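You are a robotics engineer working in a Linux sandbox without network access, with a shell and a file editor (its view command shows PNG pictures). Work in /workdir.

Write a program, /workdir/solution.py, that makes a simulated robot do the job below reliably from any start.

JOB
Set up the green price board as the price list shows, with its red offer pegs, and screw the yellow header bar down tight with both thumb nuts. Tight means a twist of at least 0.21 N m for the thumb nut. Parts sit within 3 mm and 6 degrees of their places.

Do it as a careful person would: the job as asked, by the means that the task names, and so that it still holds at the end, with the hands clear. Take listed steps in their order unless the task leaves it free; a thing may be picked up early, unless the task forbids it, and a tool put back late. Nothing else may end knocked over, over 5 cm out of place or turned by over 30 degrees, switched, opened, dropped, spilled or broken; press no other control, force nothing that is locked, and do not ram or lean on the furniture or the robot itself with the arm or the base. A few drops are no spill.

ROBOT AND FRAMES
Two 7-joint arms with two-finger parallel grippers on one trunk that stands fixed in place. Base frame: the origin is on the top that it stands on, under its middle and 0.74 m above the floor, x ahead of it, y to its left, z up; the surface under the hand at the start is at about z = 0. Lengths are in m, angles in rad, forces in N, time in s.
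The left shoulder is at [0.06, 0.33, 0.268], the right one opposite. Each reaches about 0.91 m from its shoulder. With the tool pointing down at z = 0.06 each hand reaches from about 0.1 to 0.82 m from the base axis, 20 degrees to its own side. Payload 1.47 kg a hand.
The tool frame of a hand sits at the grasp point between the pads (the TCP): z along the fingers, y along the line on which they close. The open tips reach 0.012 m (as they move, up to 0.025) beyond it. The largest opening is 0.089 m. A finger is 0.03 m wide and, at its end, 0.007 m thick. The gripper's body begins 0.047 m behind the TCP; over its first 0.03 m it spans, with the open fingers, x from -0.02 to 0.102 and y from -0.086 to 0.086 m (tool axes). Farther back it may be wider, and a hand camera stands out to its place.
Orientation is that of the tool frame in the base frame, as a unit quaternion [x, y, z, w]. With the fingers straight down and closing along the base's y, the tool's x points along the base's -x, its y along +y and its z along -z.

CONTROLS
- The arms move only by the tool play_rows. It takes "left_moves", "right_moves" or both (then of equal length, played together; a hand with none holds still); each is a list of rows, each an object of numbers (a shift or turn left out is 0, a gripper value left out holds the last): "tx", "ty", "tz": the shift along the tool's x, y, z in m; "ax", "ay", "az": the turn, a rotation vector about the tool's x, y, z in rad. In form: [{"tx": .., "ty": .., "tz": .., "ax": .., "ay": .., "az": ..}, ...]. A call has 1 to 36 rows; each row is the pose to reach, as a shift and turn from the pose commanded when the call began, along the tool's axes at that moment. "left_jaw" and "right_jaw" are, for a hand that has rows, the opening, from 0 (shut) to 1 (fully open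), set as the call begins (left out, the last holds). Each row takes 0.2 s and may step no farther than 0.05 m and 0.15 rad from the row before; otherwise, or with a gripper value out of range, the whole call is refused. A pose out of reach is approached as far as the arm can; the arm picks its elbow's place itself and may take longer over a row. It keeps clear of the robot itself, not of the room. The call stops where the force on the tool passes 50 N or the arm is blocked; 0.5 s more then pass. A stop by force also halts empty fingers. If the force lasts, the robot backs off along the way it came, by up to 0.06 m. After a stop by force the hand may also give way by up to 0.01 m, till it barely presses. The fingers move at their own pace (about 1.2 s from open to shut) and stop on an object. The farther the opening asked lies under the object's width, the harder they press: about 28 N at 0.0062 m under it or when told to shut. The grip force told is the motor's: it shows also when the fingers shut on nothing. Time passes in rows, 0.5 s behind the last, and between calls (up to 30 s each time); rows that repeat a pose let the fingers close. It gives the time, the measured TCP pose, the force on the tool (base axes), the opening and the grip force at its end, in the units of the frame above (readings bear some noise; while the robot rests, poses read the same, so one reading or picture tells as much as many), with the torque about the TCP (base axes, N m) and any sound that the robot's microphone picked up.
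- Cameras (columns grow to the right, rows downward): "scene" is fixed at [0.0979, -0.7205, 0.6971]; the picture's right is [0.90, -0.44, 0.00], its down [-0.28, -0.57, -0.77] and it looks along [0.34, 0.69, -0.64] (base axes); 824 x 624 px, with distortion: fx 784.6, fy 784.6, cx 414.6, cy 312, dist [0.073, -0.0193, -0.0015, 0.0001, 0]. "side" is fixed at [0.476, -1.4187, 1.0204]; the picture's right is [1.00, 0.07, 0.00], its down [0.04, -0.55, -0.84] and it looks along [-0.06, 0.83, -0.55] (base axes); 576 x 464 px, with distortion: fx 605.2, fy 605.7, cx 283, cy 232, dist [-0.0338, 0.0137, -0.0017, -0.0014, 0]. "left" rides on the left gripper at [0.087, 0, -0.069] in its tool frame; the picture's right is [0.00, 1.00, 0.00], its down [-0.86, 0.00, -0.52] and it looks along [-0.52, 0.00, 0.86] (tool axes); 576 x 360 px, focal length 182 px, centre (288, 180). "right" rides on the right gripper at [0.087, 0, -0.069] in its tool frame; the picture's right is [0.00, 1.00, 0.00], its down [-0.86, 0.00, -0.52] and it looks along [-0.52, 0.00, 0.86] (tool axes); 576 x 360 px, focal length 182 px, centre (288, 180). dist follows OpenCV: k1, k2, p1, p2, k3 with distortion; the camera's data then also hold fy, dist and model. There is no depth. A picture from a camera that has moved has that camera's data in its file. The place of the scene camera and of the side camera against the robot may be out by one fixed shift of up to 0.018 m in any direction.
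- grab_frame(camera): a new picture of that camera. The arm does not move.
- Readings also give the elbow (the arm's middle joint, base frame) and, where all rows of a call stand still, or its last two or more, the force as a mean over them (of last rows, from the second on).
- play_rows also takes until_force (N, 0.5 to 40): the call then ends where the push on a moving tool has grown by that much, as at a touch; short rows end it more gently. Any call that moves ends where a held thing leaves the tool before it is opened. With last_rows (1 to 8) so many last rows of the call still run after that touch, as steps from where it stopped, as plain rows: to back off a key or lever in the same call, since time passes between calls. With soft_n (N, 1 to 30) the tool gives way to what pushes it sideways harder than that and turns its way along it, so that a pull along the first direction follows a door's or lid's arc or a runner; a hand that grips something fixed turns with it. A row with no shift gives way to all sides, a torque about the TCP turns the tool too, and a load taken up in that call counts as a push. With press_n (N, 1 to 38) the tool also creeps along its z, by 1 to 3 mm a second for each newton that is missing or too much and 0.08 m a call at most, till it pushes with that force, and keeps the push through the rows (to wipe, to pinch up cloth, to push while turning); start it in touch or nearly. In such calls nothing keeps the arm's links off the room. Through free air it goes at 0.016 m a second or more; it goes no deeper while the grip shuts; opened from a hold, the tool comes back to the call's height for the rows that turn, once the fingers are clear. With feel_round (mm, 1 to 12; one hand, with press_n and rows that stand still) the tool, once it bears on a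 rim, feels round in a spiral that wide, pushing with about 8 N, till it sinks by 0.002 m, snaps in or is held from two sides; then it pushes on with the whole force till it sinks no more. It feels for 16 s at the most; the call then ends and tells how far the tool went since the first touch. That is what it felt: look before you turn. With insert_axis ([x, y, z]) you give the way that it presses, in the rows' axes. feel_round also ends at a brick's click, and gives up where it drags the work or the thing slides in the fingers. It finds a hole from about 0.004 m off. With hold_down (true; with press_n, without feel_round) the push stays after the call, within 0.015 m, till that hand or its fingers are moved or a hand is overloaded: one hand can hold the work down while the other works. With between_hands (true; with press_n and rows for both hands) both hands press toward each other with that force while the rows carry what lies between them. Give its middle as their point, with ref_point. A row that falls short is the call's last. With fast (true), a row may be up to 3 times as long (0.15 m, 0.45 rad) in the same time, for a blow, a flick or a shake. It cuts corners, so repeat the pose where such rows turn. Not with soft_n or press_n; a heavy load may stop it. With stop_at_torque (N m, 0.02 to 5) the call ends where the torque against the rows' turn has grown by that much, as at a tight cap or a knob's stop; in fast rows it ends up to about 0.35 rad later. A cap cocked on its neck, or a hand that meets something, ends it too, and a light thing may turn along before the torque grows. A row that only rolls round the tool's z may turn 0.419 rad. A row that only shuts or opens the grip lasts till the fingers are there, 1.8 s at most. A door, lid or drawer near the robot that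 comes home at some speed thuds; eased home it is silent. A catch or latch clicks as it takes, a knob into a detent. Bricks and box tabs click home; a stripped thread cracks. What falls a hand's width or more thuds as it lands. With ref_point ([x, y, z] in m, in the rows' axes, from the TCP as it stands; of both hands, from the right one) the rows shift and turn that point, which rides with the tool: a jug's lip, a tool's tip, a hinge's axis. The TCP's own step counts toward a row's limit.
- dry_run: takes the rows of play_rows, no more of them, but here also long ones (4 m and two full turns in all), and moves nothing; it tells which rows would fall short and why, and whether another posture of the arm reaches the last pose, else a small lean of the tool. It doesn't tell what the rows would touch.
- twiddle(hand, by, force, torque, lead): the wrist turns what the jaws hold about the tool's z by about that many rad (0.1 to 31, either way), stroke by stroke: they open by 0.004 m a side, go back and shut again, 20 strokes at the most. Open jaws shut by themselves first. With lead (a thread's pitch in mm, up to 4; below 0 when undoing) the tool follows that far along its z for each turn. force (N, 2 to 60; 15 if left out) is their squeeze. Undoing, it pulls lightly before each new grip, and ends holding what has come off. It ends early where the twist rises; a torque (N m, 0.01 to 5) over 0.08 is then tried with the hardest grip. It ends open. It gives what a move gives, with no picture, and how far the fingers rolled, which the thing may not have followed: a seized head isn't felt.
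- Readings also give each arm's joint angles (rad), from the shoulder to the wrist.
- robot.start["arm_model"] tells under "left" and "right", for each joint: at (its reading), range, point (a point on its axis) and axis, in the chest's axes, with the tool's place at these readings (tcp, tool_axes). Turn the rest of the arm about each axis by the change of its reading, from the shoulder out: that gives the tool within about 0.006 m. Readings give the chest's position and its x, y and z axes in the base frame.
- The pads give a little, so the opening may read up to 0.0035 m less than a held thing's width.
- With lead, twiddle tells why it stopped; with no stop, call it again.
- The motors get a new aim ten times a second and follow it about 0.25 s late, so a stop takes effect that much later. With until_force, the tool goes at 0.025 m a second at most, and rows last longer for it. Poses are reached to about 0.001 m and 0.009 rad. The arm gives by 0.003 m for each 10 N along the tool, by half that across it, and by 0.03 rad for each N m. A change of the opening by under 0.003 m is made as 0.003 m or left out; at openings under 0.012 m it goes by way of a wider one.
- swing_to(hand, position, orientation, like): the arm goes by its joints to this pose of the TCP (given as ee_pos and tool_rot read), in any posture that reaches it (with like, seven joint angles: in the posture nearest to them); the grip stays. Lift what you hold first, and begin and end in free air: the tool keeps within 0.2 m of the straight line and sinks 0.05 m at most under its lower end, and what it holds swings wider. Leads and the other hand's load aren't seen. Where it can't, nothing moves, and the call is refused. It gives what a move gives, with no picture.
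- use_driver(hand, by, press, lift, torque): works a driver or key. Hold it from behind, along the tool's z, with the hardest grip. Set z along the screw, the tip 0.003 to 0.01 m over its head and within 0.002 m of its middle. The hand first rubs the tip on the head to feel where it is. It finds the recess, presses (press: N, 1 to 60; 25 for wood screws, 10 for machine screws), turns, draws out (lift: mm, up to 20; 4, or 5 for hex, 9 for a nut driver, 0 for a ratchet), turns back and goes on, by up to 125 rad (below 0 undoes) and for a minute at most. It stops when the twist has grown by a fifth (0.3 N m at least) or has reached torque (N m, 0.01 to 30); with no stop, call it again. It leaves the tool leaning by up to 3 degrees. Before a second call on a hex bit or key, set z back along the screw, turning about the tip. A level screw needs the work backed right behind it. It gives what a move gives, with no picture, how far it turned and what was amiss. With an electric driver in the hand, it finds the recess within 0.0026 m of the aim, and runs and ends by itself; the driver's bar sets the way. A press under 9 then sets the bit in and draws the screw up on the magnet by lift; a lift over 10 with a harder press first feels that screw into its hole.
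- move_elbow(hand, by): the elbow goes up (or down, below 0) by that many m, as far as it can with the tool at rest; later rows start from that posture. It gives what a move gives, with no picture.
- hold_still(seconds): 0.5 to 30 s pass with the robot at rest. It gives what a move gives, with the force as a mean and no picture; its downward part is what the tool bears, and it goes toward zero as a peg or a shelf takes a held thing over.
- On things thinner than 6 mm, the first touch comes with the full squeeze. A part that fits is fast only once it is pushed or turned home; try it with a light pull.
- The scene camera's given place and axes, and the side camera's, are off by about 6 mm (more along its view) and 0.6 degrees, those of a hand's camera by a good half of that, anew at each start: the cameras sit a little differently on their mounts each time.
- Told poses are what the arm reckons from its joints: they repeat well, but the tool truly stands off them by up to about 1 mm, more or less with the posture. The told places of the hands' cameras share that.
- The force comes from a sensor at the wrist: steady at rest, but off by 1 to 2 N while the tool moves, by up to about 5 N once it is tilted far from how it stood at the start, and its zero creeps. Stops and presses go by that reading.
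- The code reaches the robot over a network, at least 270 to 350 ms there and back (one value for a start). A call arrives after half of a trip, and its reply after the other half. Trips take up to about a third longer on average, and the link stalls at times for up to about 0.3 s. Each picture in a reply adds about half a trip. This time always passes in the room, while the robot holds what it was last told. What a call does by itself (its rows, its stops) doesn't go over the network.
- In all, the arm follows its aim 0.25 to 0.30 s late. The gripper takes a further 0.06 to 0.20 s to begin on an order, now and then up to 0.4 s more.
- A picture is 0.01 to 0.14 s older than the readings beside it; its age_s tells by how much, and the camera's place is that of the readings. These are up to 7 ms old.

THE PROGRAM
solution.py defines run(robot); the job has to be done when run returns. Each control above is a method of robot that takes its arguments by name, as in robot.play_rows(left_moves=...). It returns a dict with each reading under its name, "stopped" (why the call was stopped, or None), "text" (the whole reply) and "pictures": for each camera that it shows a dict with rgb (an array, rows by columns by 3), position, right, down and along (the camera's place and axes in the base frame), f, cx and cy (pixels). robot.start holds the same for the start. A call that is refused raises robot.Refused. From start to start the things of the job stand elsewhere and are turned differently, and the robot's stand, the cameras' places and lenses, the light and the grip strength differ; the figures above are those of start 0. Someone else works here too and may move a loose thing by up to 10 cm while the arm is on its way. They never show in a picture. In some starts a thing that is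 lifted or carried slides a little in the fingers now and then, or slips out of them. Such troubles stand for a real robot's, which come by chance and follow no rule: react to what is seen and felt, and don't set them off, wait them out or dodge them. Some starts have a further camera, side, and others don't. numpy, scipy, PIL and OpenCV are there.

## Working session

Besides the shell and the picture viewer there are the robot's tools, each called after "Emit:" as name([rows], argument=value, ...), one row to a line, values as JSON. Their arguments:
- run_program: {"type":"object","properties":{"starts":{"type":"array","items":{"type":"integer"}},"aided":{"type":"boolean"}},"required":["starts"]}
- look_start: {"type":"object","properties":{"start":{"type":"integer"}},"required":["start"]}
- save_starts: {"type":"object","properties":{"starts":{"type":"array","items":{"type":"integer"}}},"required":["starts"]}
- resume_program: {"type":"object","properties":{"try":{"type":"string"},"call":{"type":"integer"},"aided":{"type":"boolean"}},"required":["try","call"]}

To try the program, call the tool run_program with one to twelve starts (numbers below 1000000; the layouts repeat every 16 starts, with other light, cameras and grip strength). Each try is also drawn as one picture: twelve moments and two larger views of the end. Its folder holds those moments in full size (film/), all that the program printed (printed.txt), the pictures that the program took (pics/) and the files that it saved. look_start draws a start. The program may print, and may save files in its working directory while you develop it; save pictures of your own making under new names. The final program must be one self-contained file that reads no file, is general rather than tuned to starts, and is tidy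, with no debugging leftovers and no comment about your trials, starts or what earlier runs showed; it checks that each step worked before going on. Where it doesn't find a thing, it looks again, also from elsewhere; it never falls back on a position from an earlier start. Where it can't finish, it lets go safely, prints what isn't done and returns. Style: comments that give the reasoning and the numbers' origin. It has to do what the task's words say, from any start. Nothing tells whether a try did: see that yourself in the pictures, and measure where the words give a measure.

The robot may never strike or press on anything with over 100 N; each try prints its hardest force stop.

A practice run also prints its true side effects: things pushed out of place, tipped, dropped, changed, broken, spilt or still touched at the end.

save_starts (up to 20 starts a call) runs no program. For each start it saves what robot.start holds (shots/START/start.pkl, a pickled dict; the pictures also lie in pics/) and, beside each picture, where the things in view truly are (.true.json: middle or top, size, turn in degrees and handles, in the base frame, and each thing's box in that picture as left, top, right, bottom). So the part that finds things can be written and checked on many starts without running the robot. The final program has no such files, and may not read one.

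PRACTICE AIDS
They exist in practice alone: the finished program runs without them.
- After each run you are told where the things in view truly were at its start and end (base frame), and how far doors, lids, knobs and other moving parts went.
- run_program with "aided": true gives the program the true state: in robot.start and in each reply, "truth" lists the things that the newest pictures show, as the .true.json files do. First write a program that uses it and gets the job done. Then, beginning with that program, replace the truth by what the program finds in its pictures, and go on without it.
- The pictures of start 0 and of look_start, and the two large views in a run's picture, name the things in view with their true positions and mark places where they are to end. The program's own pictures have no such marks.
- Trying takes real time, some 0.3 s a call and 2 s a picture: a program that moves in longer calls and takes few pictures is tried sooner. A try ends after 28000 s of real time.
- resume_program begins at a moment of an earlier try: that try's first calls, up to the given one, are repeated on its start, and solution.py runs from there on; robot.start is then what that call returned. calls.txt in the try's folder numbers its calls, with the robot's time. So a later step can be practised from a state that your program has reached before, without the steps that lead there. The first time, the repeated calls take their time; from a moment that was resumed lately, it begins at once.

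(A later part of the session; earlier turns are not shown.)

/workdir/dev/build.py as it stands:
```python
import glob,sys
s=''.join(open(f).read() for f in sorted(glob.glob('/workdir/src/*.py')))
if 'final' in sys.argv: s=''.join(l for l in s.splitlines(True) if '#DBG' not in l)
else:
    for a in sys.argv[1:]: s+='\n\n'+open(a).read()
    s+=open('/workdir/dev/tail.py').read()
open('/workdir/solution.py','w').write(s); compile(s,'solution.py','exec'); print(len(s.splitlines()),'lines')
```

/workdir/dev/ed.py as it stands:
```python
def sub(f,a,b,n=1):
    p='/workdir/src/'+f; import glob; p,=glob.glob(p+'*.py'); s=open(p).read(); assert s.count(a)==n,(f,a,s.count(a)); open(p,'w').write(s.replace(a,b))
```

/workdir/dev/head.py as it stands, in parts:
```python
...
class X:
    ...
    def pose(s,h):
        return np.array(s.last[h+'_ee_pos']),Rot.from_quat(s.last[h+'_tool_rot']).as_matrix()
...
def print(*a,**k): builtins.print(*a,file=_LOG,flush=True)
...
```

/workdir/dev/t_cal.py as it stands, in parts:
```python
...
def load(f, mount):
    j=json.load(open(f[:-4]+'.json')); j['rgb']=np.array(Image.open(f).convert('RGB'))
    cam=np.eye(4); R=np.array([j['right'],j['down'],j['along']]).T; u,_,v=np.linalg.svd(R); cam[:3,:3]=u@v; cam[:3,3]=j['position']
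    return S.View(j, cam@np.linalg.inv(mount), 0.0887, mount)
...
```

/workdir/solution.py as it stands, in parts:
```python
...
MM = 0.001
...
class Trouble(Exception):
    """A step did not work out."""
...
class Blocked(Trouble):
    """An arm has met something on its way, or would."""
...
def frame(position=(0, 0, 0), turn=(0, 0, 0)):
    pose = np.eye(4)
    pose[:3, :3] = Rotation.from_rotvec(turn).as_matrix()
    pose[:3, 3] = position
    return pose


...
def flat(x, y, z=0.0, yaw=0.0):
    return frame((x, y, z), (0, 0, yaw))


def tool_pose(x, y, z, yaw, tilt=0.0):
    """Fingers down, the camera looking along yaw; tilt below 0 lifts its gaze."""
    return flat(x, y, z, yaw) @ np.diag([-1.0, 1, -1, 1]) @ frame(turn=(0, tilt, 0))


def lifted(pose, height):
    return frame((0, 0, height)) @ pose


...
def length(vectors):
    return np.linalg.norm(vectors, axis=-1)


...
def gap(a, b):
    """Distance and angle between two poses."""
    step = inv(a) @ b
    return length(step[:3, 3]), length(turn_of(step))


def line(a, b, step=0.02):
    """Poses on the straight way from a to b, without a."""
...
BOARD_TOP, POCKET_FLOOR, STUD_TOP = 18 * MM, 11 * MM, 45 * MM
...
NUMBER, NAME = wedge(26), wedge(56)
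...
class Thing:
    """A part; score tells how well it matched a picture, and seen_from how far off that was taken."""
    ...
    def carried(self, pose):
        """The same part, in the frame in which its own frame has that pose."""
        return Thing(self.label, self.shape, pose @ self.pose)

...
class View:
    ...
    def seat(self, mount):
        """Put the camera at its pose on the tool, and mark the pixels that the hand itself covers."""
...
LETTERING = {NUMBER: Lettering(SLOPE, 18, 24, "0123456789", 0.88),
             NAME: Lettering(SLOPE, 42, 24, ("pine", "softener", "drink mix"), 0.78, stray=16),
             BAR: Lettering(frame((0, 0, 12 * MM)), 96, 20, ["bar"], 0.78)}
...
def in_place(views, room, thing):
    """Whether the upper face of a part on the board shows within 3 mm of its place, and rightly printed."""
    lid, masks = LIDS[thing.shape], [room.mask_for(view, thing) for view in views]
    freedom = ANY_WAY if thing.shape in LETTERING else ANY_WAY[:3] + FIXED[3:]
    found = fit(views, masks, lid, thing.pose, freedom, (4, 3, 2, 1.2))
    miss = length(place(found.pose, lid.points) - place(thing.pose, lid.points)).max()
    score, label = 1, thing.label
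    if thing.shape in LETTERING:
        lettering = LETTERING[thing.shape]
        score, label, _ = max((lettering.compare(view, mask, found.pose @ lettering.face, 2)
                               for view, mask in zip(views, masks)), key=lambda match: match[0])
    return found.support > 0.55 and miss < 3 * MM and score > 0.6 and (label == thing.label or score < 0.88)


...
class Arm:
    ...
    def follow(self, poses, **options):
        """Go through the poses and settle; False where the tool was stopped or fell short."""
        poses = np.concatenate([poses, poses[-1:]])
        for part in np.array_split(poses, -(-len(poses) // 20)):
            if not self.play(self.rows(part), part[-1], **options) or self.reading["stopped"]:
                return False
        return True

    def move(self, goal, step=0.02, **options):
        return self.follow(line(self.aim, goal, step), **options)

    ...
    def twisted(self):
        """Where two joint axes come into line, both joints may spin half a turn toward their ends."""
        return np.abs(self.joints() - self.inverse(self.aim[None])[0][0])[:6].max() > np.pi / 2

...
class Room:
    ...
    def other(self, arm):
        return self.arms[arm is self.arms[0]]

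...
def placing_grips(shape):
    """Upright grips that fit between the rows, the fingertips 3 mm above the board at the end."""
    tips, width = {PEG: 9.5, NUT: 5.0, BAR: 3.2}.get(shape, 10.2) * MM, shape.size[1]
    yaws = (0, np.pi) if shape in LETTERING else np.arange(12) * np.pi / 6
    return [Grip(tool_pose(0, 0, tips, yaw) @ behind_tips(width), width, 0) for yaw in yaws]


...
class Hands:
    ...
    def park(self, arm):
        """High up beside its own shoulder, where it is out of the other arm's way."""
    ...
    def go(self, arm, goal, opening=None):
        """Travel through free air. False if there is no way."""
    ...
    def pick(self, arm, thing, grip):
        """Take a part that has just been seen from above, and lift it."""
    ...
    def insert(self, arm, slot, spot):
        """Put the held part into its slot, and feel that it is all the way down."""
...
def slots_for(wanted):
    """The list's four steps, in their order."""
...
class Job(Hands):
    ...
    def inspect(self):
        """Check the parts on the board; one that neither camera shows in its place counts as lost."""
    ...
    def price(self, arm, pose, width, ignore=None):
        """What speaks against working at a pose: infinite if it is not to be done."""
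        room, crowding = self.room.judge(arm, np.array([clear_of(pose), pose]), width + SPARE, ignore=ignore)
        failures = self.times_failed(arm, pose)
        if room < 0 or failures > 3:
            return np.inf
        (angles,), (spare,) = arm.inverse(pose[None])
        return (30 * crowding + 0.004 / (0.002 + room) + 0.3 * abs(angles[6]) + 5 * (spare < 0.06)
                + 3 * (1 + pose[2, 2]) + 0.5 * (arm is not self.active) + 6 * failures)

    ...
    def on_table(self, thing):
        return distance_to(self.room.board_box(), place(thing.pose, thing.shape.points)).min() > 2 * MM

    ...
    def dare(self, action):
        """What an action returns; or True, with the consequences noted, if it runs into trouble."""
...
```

```bash
cd /workdir; python - <<'EOF'
import sys; sys.path.insert(0,'/workdir/dev')
from ed import sub
sub('70','''        """High up beside its own shoulder, where it is out of the other arm's way."""
        while not any(self.go(arm, tool_pose(x, arm.sign * 0.5, 0.35, -arm.sign * np.pi / 4)) for x in (0.23, 0.28)):
            if not arm.trail:
                raise Trouble(f"the {arm.side} arm found no way out")
            way = arm.trail.pop()[::-1]
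            arm.follow(np.vstack([line(arm.aim, way[0]), way]))
        if arm.twisted():
''','''        """High up beside its own shoulder, where it is out of the other arm's way."""
        while True:
            legs = len(arm.trail)
            with contextlib.suppress(Blocked):
                if any(self.go(arm, tool_pose(x, arm.sign * 0.5, 0.35, -arm.sign * np.pi / 4)) for x in (0.23, 0.28)):
                    break
            if legs == 0:
                raise Trouble(f"the {arm.side} arm found no way out")
            # The way by which the arm came is known to be free, so it goes one leg back along that.
            while len(arm.trail) >= legs:
                way = arm.trail.pop()[::-1]
                arm.follow(np.vstack([line(arm.aim, way[0]), way]))
        if arm.twisted():
''')
sub('80','''        self.redone = []        # labels of the parts that were taken out again for that
''','''        self.redone = []        # labels of the parts that were counted as lost for that
        self.suspects = []      # those of them that have not been picked up since, in the board's frame
''')
sub('80','''                room.mounted.remove(thing)
                room.lost.append(thing.carried(room.board))
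''','''                self.suspects.append(thing)
                room.mounted.remove(thing)
                room.lost.append(thing.carried(room.board))

    def trust_feel(self):
        """A part that was felt to go home, and is not to be had anywhere, counts as in place again."""
        room = self.room
        for thing in self.suspects:
            room.loose = [each for each in room.loose if each.label != thing.label or self.on_table(each)]
            room.mounted.append(thing)
        self.suspects, self.unchecked = [], True
''')
sub('80','''        self.pick(arm, thing, plan.grip)
''','''        self.pick(arm, thing, plan.grip)
        self.suspects = [each for each in self.suspects if each.label != thing.label]
''')
sub('80','''                self.failures += [self.attempt] * (2 if isinstance(trouble, Blocked) else 1)
''','''                self.failures += [self.attempt] * (2 if isinstance(trouble, Blocked) else 1)
            elif self.suspects:
                self.trust_feel()
''')
EOF
python dev/build.py final; diff dev/solution_043.py solution.py | head -80
sed -i "s|print('  ',t.label,.*|d=S.inv(room.board)[:3,:3]@(S.place(found.pose,lid.points).mean(0)-S.place(thing.pose,lid.points).mean(0)); print('  ',t.label,np.round(d*1e3,1),np.round(np.degrees(S.turn_of(S.inv(thing.pose)@found.pose)),1),'%.1f'%(miss*1e3))|" dev/t_inp.py; python dev/t_inp.py | sed -n 4,36p; grep -n "POCKET_FLOOR *[,=]" solution.py | head -3
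```

```text
2266 lines
1498,1499c1498,1503
<         while not any(self.go(arm, tool_pose(x, arm.sign * 0.5, 0.35, -arm.sign * np.pi / 4)) for x in (0.23, 0.28)):
<             if not arm.trail:
---
>         while True:
>             legs = len(arm.trail)
>             with contextlib.suppress(Blocked):
>                 if any(self.go(arm, tool_pose(x, arm.sign * 0.5, 0.35, -arm.sign * np.pi / 4)) for x in (0.23, 0.28)):
>                     break
>             if legs == 0:
1501,1502c1505,1508
<             way = arm.trail.pop()[::-1]
<             arm.follow(np.vstack([line(arm.aim, way[0]), way]))
---
>             # The way by which the arm came is known to be free, so it goes one leg back along that.
>             while len(arm.trail) >= legs:
>                 way = arm.trail.pop()[::-1]
>                 arm.follow(np.vstack([line(arm.aim, way[0]), way]))
1814c1820,1821
<         self.redone = []        # labels of the parts that were taken out again for that
---
>         self.redone = []        # labels of the parts that were counted as lost for that
>         self.suspects = []      # those of them that have not been picked up since, in the board's frame
1957a1965
>                 self.suspects.append(thing)
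1960a1969,1976
>     def trust_feel(self):
>         """A part that was felt to go home, and is not to be had anywhere, counts as in place again."""
>         room = self.room
>         for thing in self.suspects:
>             room.loose = [each for each in room.loose if each.label != thing.label or self.on_table(each)]
>             room.mounted.append(thing)
>         self.suspects, self.unchecked = [], True
> 
2094a2111
>         self.suspects = [each for each in self.suspects if each.label != thing.label]
2223a2241,2242
>             elif self.suspects:
>                 self.trust_feel()
left [0.2874414  0.02136395]
   pine [ 0.3 -0.2  1.3] [-2.6 -0.   0.1] 2.1
   1 [-0.4  0.2  1.8] [-2.6 -2.1 -2.2] 3.0
   2 [0.1 0.7 1.7] [-2.6 -1.2 -0.4] 2.7
   0 [-0.4 -0.   1.7] [-2.2 -1.9 -0.7] 2.7
   softener [-0.   0.4  1.4] [-4.   0.5  0.8] 2.7
   1 [-0.1  0.2  1.6] [-3.2 -1.9  0.1] 2.8
   7 [0.1 0.1 1.5] [-2.7 -1.2 -0.2] 2.5
   5 [-0.1  0.4  1.3] [-2.4 -1.3 -0.7] 2.2
   drink mix [0.1 0.4 0.9] [-2.3  0.8 -0.8] 1.9
   3 [-0.1  0.6  0.7] [-2.4 -1.2  0.4] 1.7
   4 [0.2 0.7 1. ] [-2.1 -1.5  0.5] 2.0
   9 [-0.   0.6  1.1] [-1.8 -1.3 -0.4] 1.9
   peg [ 0.4 -0.3 -0.5] [ 0. -0. -0.] 0.7
   peg [ 0.1 -0.  -0.6] [ 0.  0. -0.] 0.6
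   bar [-0.1 -0.5  1.2] [ 0.6  0.2 -0.1] 1.7
right [0.28699505 0.02242636]
   pine [ 0.3 -0.3  1.3] [-3.2  0.4  0.3] 2.4
   1 [-0.5  0.1  1.6] [-3.2 -2.6 -2.3] 3.2
   2 [0.1 0.6 1.6] [-3.  -1.2 -0.5] 2.7
   0 [-0.  -0.   1.5] [-2.3 -1.3 -0.8] 2.4
   softener [-0.1  0.2  1.3] [-4.3  0.9  0.8] 3.0
   1 [-0.3 -0.1  1.4] [-3.7 -1.9  0.4] 2.8
   7 [ 0.1 -0.1  1.3] [-3.3 -1.3 -0.4] 2.5
   5 [0.1 0.3 1.4] [-3.  -1.3 -0.8] 2.4
   drink mix [0.1 0.2 0.9] [-2.5  0.9 -0.9] 1.9
   3 [-0.4  0.4  0.7] [-2.6 -0.9  0.3] 1.6
   4 [0.2 0.5 0.9] [-2.2 -0.6  0.2] 1.6
   9 [0.2 0.4 1. ] [-2.  -1.2 -0.3] 1.8
   peg [ 0.7 -0.2 -0.9] [ 0. -0. -0.] 1.2
   peg [ 0.2 -0.  -0.4] [0. 0. 0.] 0.5
   bar [-0.1 -0.8  0.8] [ 1.2 -0.  -0.1] 1.5
left [0.28752195 0.02147629]
199:BOARD_TOP, POCKET_FLOOR, STUD_TOP = 18 * MM, 11 * MM, 45 * MM
924:        floors = (POCKET_FLOOR, BOARD_TOP) if distance_to(room.board_box(), peak * (1, 1, 0)) < 0 else (0,)
```

Emit:
run_program(starts=[105,104])

```text
start 105: the program ran to its end; ended at 1525 s after 755 calls; force stops 0; side effects: none; picture: runs/045_start105/film.png
truly, at the start (base frame, m): price board middle [0.286, 0.13, 0.023], turned -79.0 degrees; pine name block middle [0.323, -0.064, 0.016], turned -80.0 degrees; number one block middle [0.482, 0.22, 0.016], turned -95.0 degrees; number two block middle [0.194, 0.417, 0.016], turned -104.0 degrees; number zero block middle [0.48, 0.292, 0.016], turned -85.0 degrees; offer peg middle [0.377, -0.167, 0.012], turned -85.0 degrees; softener name block middle [0.379, -0.062, 0.016], turned -84.0 degrees; number one block middle [0.321, 0.278, 0.016], turned -85.0 degrees; number seven block middle [0.255, 0.289, 0.016], turned -124.0 degrees; number five block middle [0.489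, 0.386, 0.016], turned -54.0 degrees; drink mix name block middle [0.218, -0.047, 0.016], turned -89.0 degrees; number three block middle [0.349, 0.426, 0.016], turned -88.0 degrees; number four block middle [0.411, 0.304, 0.016], turned -83.0 degrees; number nine block middle [0.17, 0.284, 0.016], turned -111.0 degrees; offer peg middle [0.453, 0.125, 0.012], turned -65.0 degrees; header bar middle [0.501, 0.068, 0.006], turned 91.0 degrees
truly, at the end (base frame, m): price board middle [0.286, 0.13, 0.023], turned -79.0 degrees; pine name block middle [0.296, 0.195, 0.027], turned -79.0 degrees; number one block middle [0.305, 0.146, 0.027], turned -80.0 degrees; number two block middle [0.311, 0.115, 0.027], turned -80.0 degrees; number zero block middle [0.317, 0.084, 0.027], turned -79.0 degrees; offer peg middle [0.323, 0.052, 0.023], turned -104.0 degrees; softener name block middle [0.245, 0.185, 0.027], turned -79.0 degrees; number one block middle [0.254, 0.136, 0.027], turned -79.0 degrees; number seven block middle [0.26, 0.105, 0.027], turned -79.0 degrees; number five block middle [0.265, 0.075, 0.027], turned -78.0 degrees; drink mix name block middle [0.194, 0.176, 0.027], turned -79.0 degrees; number three block middle [0.203, 0.126, 0.027], turned -79.0 degrees; number four block middle [0.209, 0.096, 0.027], turned -79.0 degrees; number nine block middle [0.215, 0.065, 0.027], turned -79.0 degrees; offer peg middle [0.221, 0.033, 0.023], turned -114.0 degrees; header bar middle [0.372, 0.147, 0.024], turned -79.0 degrees
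A thumb nut is tightened to 0.36 N m.
A thumb nut is tightened to 0.35 N m.
The board is set up and both nuts are tight.

start 104: the program ran to its end; ended at 1530 s after 740 calls; force stops 0; side effects: none; picture: runs/045_start104/film.png
truly, at the start (base frame, m): price board middle [0.286, 0.022, 0.023], turned 5.0 degrees; pine name block middle [0.304, -0.154, 0.016], turned -95.0 degrees; number one block middle [0.349, 0.234, 0.016], turned -80.0 degrees; number two block middle [0.314, 0.354, 0.016], turned -58.0 degrees; number zero block middle [0.404, 0.174, 0.016], turned -98.0 degrees; offer peg middle [0.068, -0.082, 0.012], turned -153.0 degrees; softener name block middle [0.437, -0.063, 0.016], turned -84.0 degrees; number one block middle [0.296, 0.199, 0.016], turned -88.0 degrees; number seven block middle [0.13, 0.045, 0.016], turned -101.0 degrees; number five block middle [0.408, 0.262, 0.016], turned -100.0 degrees; drink mix name block middle [0.218, -0.165, 0.016], turned -56.0 degrees; number three block middle [0.22, 0.185, 0.016], turned -73.0 degrees; number four block middle [0.354, 0.18, 0.016], turned -94.0 degrees; number nine block middle [0.136, 0.131, 0.016], turned -73.0 degrees; offer peg middle [0.353, -0.217, 0.012], turned -98.0 degrees; header bar middle [0.432, -0.242, 0.006], turned -84.0 degrees
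truly, at the end (base frame, m): price board middle [0.287, 0.021, 0.023], turned 5.0 degrees; pine name block middle [0.224, 0.037, 0.027], turned 6.0 degrees; number one block middle [0.279, -0.01, 0.027], turned 5.0 degrees; number two block middle [0.305, 0.044, 0.027], turned 5.0 degrees; number zero block middle [0.336, 0.047, 0.027], turned 5.0 degrees; offer peg middle [0.377, -0.053, 0.023], turned -102.0 degrees; softener name block middle [0.228, -0.014, 0.027], turned 6.0 degrees; number one block middle [0.274, 0.042, 0.027], turned 5.0 degrees; number seven block middle [0.31, -0.007, 0.027], turned 5.0 degrees; number five block middle [0.34, -0.005, 0.027], turned 5.0 degrees; drink mix name block middle [0.233, -0.066, 0.027], turned 4.0 degrees; number three block middle [0.283, -0.062, 0.027], turned 6.0 degrees; number four block middle [0.314, -0.059, 0.027], turned 4.0 degrees; number nine block middle [0.344, -0.056, 0.027], turned 5.0 degrees; offer peg middle [0.368, 0.05, 0.023], turned -3.0 degrees; header bar middle [0.28, 0.107, 0.024], turned 5.0 degrees
A thumb nut is tightened to 0.30 N m.
A thumb nut is tightened to 0.30 N m.
The board is set up and both nuts are tight.
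```

```bash
cd /workdir; sed -n 150,200p runs/045_start105/calls.txt | awk '{printf "%s %s %s| ", $1,$2,$4}'; echo; python - <<'EOF'
import sys; sys.path.insert(0,'/workdir/dev')
from ed import sub
sub('45','''    """Whether the upper face of a part on the board shows within 3 mm of its place, and rightly printed."""
''','''    """Whether the upper face of a part on the board shows in its place, and rightly printed."""
''')
sub('45','''    score, label = 1, thing.label
    if thing.shape in LETTERING:
        lettering = LETTERING[thing.shape]
''','''    score, label, allowed = 1, thing.label, 3 * MM
    if thing.shape in LETTERING:
        # Blur lets a bright face seem up to 1.8 mm higher; caught on a pocket's rim it is 7 mm higher.
        lettering, allowed = LETTERING[thing.shape], 4.5 * MM
''')
sub('45','miss < 3 * MM and score > 0.6','miss < allowed and score > 0.6')
sub('80','''        return (30 * crowding + 0.004 / (0.002 + room) + 0.3 * abs(angles[6]) + 5 * (spare < 0.06)
''','''        # A shoulder stands out by 13 cm from its column; a camera that gets under it bars the way up.
        hooked = length((pose @ arm.mount)[:2, 3] - self.room.other(arm).base) < 0.18
        return (30 * crowding + 0.004 / (0.002 + room) + 0.3 * abs(angles[6]) + 5 * (spare < 0.06) + 3 * hooked
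''')
EOF
python dev/build.py final; cp solution.py dev/solution_046.py; awk 'length>120' solution.py | wc -l
cat > /tmp/t_trust.py <<'EOF'
import sys; sys.path.insert(0,'/workdir/dev')
from t_cal import *
import types, pickle
P='/workdir/runs/043_start104/pics/'
board,sheet,mounts,wanted=pickle.load(open('/tmp/s104.pkl','rb'))
def L(names,m):
    vs=[load(P+n+'.png',M) for n in names.split()]
    for v in vs: v.seat(m)
    return vs
st=pickle.load(open(sorted(glob.glob('/workdir/shots/*/start.pkl'))[0],'rb'))
job=S.Job(types.SimpleNamespace(start=st)); room=job.room; room.board,room.sheet=board,sheet
job.steps=S.slots_for(wanted); room.mounted=[S.Thing(s.label,s.shape,s.spot) for x in job.steps[:3] for s in x]
job.look_round=lambda p,arms=None: L('619_right 624_right 630_right 633_right 636_right',mounts['right'])
job.inspect(); print('real check, doubts:',[t.label for t in job.doubts])
real=S.in_place; one=room.mounted[1]
S.in_place=lambda v,r,t: S.gap(t.pose,r.board@one.pose)[0]>0.005
def hunt(lost):
    room.lost.remove(lost); room.loose.append(S.Thing('1',S.NUMBER,lost.pose@S.frame((0,0.006,0.004),(0.5,0,0.4)),seen_from=0.2))
job.hunt=hunt; job.search=lambda: False; job.unchecked=True
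class Done(BaseException): pass
fill=job.fill
def f(slots):
    if slots[0].label=='nut': raise Done
    fill(slots)
job.fill=f
try:
    for k in range(12): job.dare(job.advance); print(k,len(room.mounted),len(room.loose),len(room.lost),len(job.suspects),job.redone)
except Done: print('goes on to the nuts',len(room.mounted),[t.label for t in job.doubts])
EOF
python /tmp/t_trust.py
cat >> solution.py <<'EOF'


def run(robot):
    job = Job(robot)
    left, right = job.arms
    job.room.board = flat(0.286, 0.13, 0, np.radians(-79))
    job.active = right
    goal = frame((0.1942, 0.1764, 0.1), Rotation.from_quat([0.639, 0.769, 0, 0]).as_rotvec())
    print("there", job.go(right, goal), right.aim[:3, 3], len(right.trail))
    right.move(lifted(right.aim, 0.01))
    go = job.go
    def told(arm, pose, opening=None):
        try:
            ok = go(arm, pose, opening)
        except Blocked:
            print("blocked", arm.aim[:3, 3].round(3))
            raise
        print("go", ok, arm.aim[:3, 3].round(3))
        return ok
    job.go = told
    job.park(right)
    print("parked", right.aim[:3, 3].round(3))
EOF
```

```text
150 308.6 play_rows| 151 310.1 play_rows| 152 311.9 play_rows| 153 312.4 dry_run| 154 317.4 play_rows| 155 318.6 play_rows| 156 322.1 play_rows| 157 324.3 play_rows| 158 325.4 move_elbow| 159 326.7 play_rows| 160 327.0 grab_frame| 161 331.6 play_rows| 162 333.4 play_rows| 163 335.1 play_rows| 164 337.0 play_rows| 165 338.2 dry_run| 166 341.9 play_rows| 167 345.6 play_rows| 168 345.9 grab_frame| 169 347.7 dry_run| 170 348.9 play_rows| 171 351.9 play_rows| 172 353.5 play_rows| 173 355.3 play_rows| 174 355.8 dry_run| 175 358.3 play_rows| 176 362.3 play_rows| 177 362.6 grab_frame| 178 366.9 play_rows| 179 368.7 play_rows| 180 384.9 play_rows| 181 386.3 play_rows|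 182 388.1 play_rows| 183 389.2 dry_run| 184 392.1 play_rows| 185 392.5 grab_frame| 186 394.9 dry_run| 187 396.2 play_rows| 188 399.1 play_rows| 189 400.6 play_rows| 190 402.4 play_rows| 191 402.8 dry_run| 192 405.9 play_rows| 193 407.0 move_elbow| 194 408.2 play_rows| 195 408.5 grab_frame| 196 413.3 play_rows| 197 415.1 play_rows| 198 416.8 play_rows| 199 418.6 play_rows| 200 419.9 dry_run| 
2269 lines
0
real check, doubts: []
0 14 0 1 1 ['1']
1 14 1 0 1 ['1']
Trouble: neither hand gets to the place of the 1.
2 15 0 0 0 ['1']
3 14 0 1 1 ['1', '1']
4 14 1 0 1 ['1', '1']
Trouble: neither hand gets to the place of the 1.
5 15 0 0 0 ['1', '1']
6 15 0 0 0 ['1', '1']
goes on to the nuts 15 ['1']
```

Emit:
resume_program(try="043_start105", call=158)

```text
start 105: the program crashed; ended at 324 s after 0 calls; force stops 0; side effects: pb name2 is still touched; picture: runs/046_start105/film.png
truly, at the start (base frame, m): price board middle [0.286, 0.13, 0.023], turned -79.0 degrees; pine name block middle [0.323, -0.064, 0.016], turned -80.0 degrees; number one block middle [0.482, 0.22, 0.016], turned -95.0 degrees; number two block middle [0.194, 0.417, 0.016], turned -104.0 degrees; number zero block middle [0.48, 0.292, 0.016], turned -85.0 degrees; offer peg middle [0.377, -0.167, 0.012], turned -85.0 degrees; softener name block middle [0.379, -0.062, 0.016], turned -84.0 degrees; number one block middle [0.321, 0.278, 0.016], turned -85.0 degrees; number seven block middle [0.255, 0.289, 0.016], turned -124.0 degrees; number five block middle [0.489, 0.386, 0.016], turned -54.0 degrees; drink mix name block middle [0.218, -0.047, 0.016], turned -89.0 degrees; number three block middle [0.349, 0.426, 0.016], turned -88.0 degrees; number four block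 middle [0.411, 0.304, 0.016], turned -83.0 degrees; number nine block middle [0.17, 0.284, 0.016], turned -111.0 degrees; offer peg middle [0.453, 0.125, 0.012], turned -65.0 degrees; header bar middle [0.501, 0.068, 0.006], turned 91.0 degrees
truly, at the end (base frame, m): price board middle [0.286, 0.13, 0.023], turned -79.0 degrees; pine name block middle [0.323, -0.064, 0.016], turned -80.0 degrees; number one block middle [0.482, 0.22, 0.016], turned -95.0 degrees; number two block middle [0.194, 0.417, 0.016], turned -104.0 degrees; number zero block middle [0.48, 0.292, 0.016], turned -85.0 degrees; offer peg middle [0.377, -0.167, 0.012], turned -85.0 degrees; softener name block middle [0.379, -0.062, 0.016], turned -84.0 degrees; number one block middle [0.254, 0.136, 0.027], turned -79.0 degrees; number seven block middle [0.255, 0.289, 0.016], turned -124.0 degrees; number five block middle [0.489, 0.386, 0.016], turned -54.0 degrees; drink mix name block middle [0.218, -0.048, 0.081], turned -89.0 degrees; number three block middle [0.203, 0.126, 0.027], turned -78.0 degrees; number four block middle [0.209, 0.096, 0.027], turned -79.0 degrees; number nine block middle [0.17, 0.284, 0.016], turned -111.0 degrees; offer peg middle [0.453, 0.125, 0.012], turned -65.0 degrees; header bar middle [0.501, 0.068, 0.006], turned 91.0 degrees
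Traceback (most recent call last):
  File "solution.py", line 2273, in run
    job = Job(robot)
  File "solution.py", line 1815, in __init__
    super().__init__(robot)
    ~~~~~~~~~~~~~~~~^^^^^^^
  File "solution.py", line 1488, in __init__
    self.arms = [Arm(robot, "left"), Arm(robot, "right")]
                 ~~~^^^^^^^^^^^^^^^
  File "solution.py", line 987, in __init__
    camera = robot.start["pictures"][side]
             ~~~~~~~~~~~~~~~~~~~~~~~^^^^^^
KeyError: 'left'
```

```bash
cd /workdir; cp dev/solution_046.py solution.py; tail -3 solution.py
```

```text
def run(robot):
    Job(robot).do()
```

```bash
cd /workdir; cat >> solution.py <<'EOF'


def run(robot):
    for side in ("left", "right"):
        robot.start["pictures"][side] = robot.grab_frame(camera=side)["pictures"][side]
    job = Job(robot)
    left, right = job.arms
    job.room.board = flat(0.286, 0.13, 0, np.radians(-79))
    job.active = right
    goal = frame((0.1942, 0.1764, 0.1), Rotation.from_quat([0.639, 0.769, 0, 0]).as_rotvec())
    print("price", job.price(right, lifted(goal, -0.06), 0.03), job.price(right, lifted(goal, -0.06) @ flat(0, 0, 0, np.pi), 0.03))
    print("there", job.go(right, goal), right.aim[:3, 3], len(right.trail))
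    right.move(lifted(right.aim, 0.01))
    go = job.go
    def told(arm, pose, opening=None):
        try:
            ok = go(arm, pose, opening)
        except Blocked:
            print("blocked", arm.aim[:3, 3].round(3))
            raise
        print("go", ok, arm.aim[:3, 3].round(3))
        return ok
    job.go = told
    job.park(right)
    print("parked", right.aim[:3, 3].round(3))
EOF
```

```text
(no output)
```

Emit:
resume_program(try="043_start105", call=158)

```text
start 105: the program ran to its end; ended at 344 s after 12 calls; force stops 0; side effects: pb name2 is still touched; picture: runs/047_start105/film.png
truly, at the start (base frame, m): price board middle [0.286, 0.13, 0.023], turned -79.0 degrees; pine name block middle [0.323, -0.064, 0.016], turned -80.0 degrees; number one block middle [0.482, 0.22, 0.016], turned -95.0 degrees; number two block middle [0.194, 0.417, 0.016], turned -104.0 degrees; number zero block middle [0.48, 0.292, 0.016], turned -85.0 degrees; offer peg middle [0.377, -0.167, 0.012], turned -85.0 degrees; softener name block middle [0.379, -0.062, 0.016], turned -84.0 degrees; number one block middle [0.321, 0.278, 0.016], turned -85.0 degrees; number seven block middle [0.255, 0.289, 0.016], turned -124.0 degrees; number five block middle [0.489, 0.386, 0.016], turned -54.0 degrees; drink mix name block middle [0.218, -0.047, 0.016], turned -89.0 degrees; number three block middle [0.349, 0.426, 0.016], turned -88.0 degrees; number four block middle [0.411, 0.304, 0.016], turned -83.0 degrees; number nine block middle [0.17, 0.284, 0.016], turned -111.0 degrees; offer peg middle [0.453, 0.125, 0.012], turned -65.0 degrees; header bar middle [0.501, 0.068, 0.006], turned 91.0 degrees
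truly, at the end (base frame, m): price board middle [0.286, 0.13, 0.023], turned -79.0 degrees; pine name block middle [0.323, -0.064, 0.016], turned -80.0 degrees; number one block middle [0.482, 0.22, 0.016], turned -95.0 degrees; number two block middle [0.194, 0.417, 0.016], turned -104.0 degrees; number zero block middle [0.48, 0.292, 0.016], turned -85.0 degrees; offer peg middle [0.377, -0.167, 0.012], turned -85.0 degrees; softener name block middle [0.379, -0.062, 0.016], turned -84.0 degrees; number one block middle [0.254, 0.136, 0.027], turned -79.0 degrees; number seven block middle [0.255, 0.289, 0.016], turned -124.0 degrees; number five block middle [0.489, 0.386, 0.016], turned -54.0 degrees; drink mix name block middle [0.23, -0.499, 0.33], turned 45.0 degrees; number three block middle [0.203, 0.126, 0.027], turned -78.0 degrees; number four block middle [0.209, 0.096, 0.027], turned -79.0 degrees; number nine block middle [0.17, 0.284, 0.016], turned -111.0 degrees; offer peg middle [0.453, 0.125, 0.012], turned -65.0 degrees; header bar middle [0.501, 0.068, 0.006], turned 91.0 degrees
price inf inf
there True [0.1941 0.1766 0.1002] 1
go True [ 0.23 -0.5   0.35]
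parked [ 0.23 -0.5   0.35]
```

```bash
cd /workdir; cp dev/solution_046.py solution.py; tail -3 solution.py
```

```text
def run(robot):
    Job(robot).do()
```

```bash
cd /workdir; cat >> solution.py <<'EOF'


def run(robot):
    for side in ("left", "right"):
        robot.start["pictures"][side] = robot.grab_frame(camera=side)["pictures"][side]
    job = Job(robot)
    left, right = job.arms
    job.room.board = flat(0.286, 0.13, 0, np.radians(-79))
    job.active = right
    goal = frame((0.1942, 0.1764, 0.1), Rotation.from_quat([0.639, 0.769, 0, 0]).as_rotvec())
    slot = job.room.board @ flat(-0.062, -0.082, POCKET_FLOOR)
    for grip in placing_grips(NAME):
        pose = slot @ grip.pose
        print("price", (pose @ right.mount)[:2, 3].round(3), [job.price(arm, pose, grip.width) for arm in job.arms])
    print("there", job.go(right, goal), right.aim[:3, 3], len(right.trail))
    right.move(lifted(right.aim, 0.01))
    go = job.go
    def told(arm, pose, opening=None):
        if gap(arm.aim, goal)[0] < 0.06:
            go(arm, lifted(arm.aim, 0.015))
            ok = arm.move(lifted(goal, 0.1))
            print("blocked", ok, arm.aim[:3, 3].round(3), len(arm.trail), "meet" in arm.reading["text"])
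            raise Blocked("forced")
        print("from", arm.aim[:3, 3].round(3), len(arm.trail))
        return go(arm, pose, opening)
    job.go = told
    job.park(right)
    print("parked", right.aim[:3, 3].round(3))
EOF
```

```text
(no output)
```

Emit:
resume_program(try="043_start105", call=158)

```text
start 105: the program ran to its end; ended at 347 s after 14 calls; force stops 0; side effects: pb name2 is still touched; picture: runs/048_start105/film.png
truly, at the start (base frame, m): price board middle [0.286, 0.13, 0.023], turned -79.0 degrees; pine name block middle [0.323, -0.064, 0.016], turned -80.0 degrees; number one block middle [0.482, 0.22, 0.016], turned -95.0 degrees; number two block middle [0.194, 0.417, 0.016], turned -104.0 degrees; number zero block middle [0.48, 0.292, 0.016], turned -85.0 degrees; offer peg middle [0.377, -0.167, 0.012], turned -85.0 degrees; softener name block middle [0.379, -0.062, 0.016], turned -84.0 degrees; number one block middle [0.321, 0.278, 0.016], turned -85.0 degrees; number seven block middle [0.255, 0.289, 0.016], turned -124.0 degrees; number five block middle [0.489, 0.386, 0.016], turned -54.0 degrees; drink mix name block middle [0.218, -0.047, 0.016], turned -89.0 degrees; number three block middle [0.349, 0.426, 0.016], turned -88.0 degrees; number four block middle [0.411, 0.304, 0.016], turned -83.0 degrees; number nine block middle [0.17, 0.284, 0.016], turned -111.0 degrees; offer peg middle [0.453, 0.125, 0.012], turned -65.0 degrees; header bar middle [0.501, 0.068, 0.006], turned 91.0 degrees
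truly, at the end (base frame, m): price board middle [0.286, 0.13, 0.023], turned -79.0 degrees; pine name block middle [0.323, -0.064, 0.016], turned -80.0 degrees; number one block middle [0.482, 0.22, 0.016], turned -95.0 degrees; number two block middle [0.194, 0.417, 0.016], turned -104.0 degrees; number zero block middle [0.48, 0.292, 0.016], turned -85.0 degrees; offer peg middle [0.377, -0.167, 0.012], turned -85.0 degrees; softener name block middle [0.379, -0.062, 0.016], turned -84.0 degrees; number one block middle [0.254, 0.136, 0.027], turned -79.0 degrees; number seven block middle [0.255, 0.289, 0.016], turned -124.0 degrees; number five block middle [0.489, 0.386, 0.016], turned -54.0 degrees; drink mix name block middle [0.231, -0.499, 0.33], turned 45.0 degrees; number three block middle [0.203, 0.126, 0.027], turned -78.0 degrees; number four block middle [0.209, 0.096, 0.027], turned -79.0 degrees; number nine block middle [0.17, 0.284, 0.016], turned -111.0 degrees; offer peg middle [0.453, 0.125, 0.012], turned -65.0 degrees; header bar middle [0.501, 0.068, 0.006], turned 91.0 degrees
price [0.177 0.261] [inf, inf]
price [0.21  0.089] [inf, inf]
there True [0.19455 0.17645 0.1001 ] 1
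blocked False [0.194 0.177 0.139] 1 True
from [ 0.219 -0.047  0.1  ] 0
parked [ 0.23 -0.5   0.35]
```

```bash
cd /workdir; cp dev/solution_046.py solution.py; tail -3 solution.py
```

```text
def run(robot):
    Job(robot).do()
```

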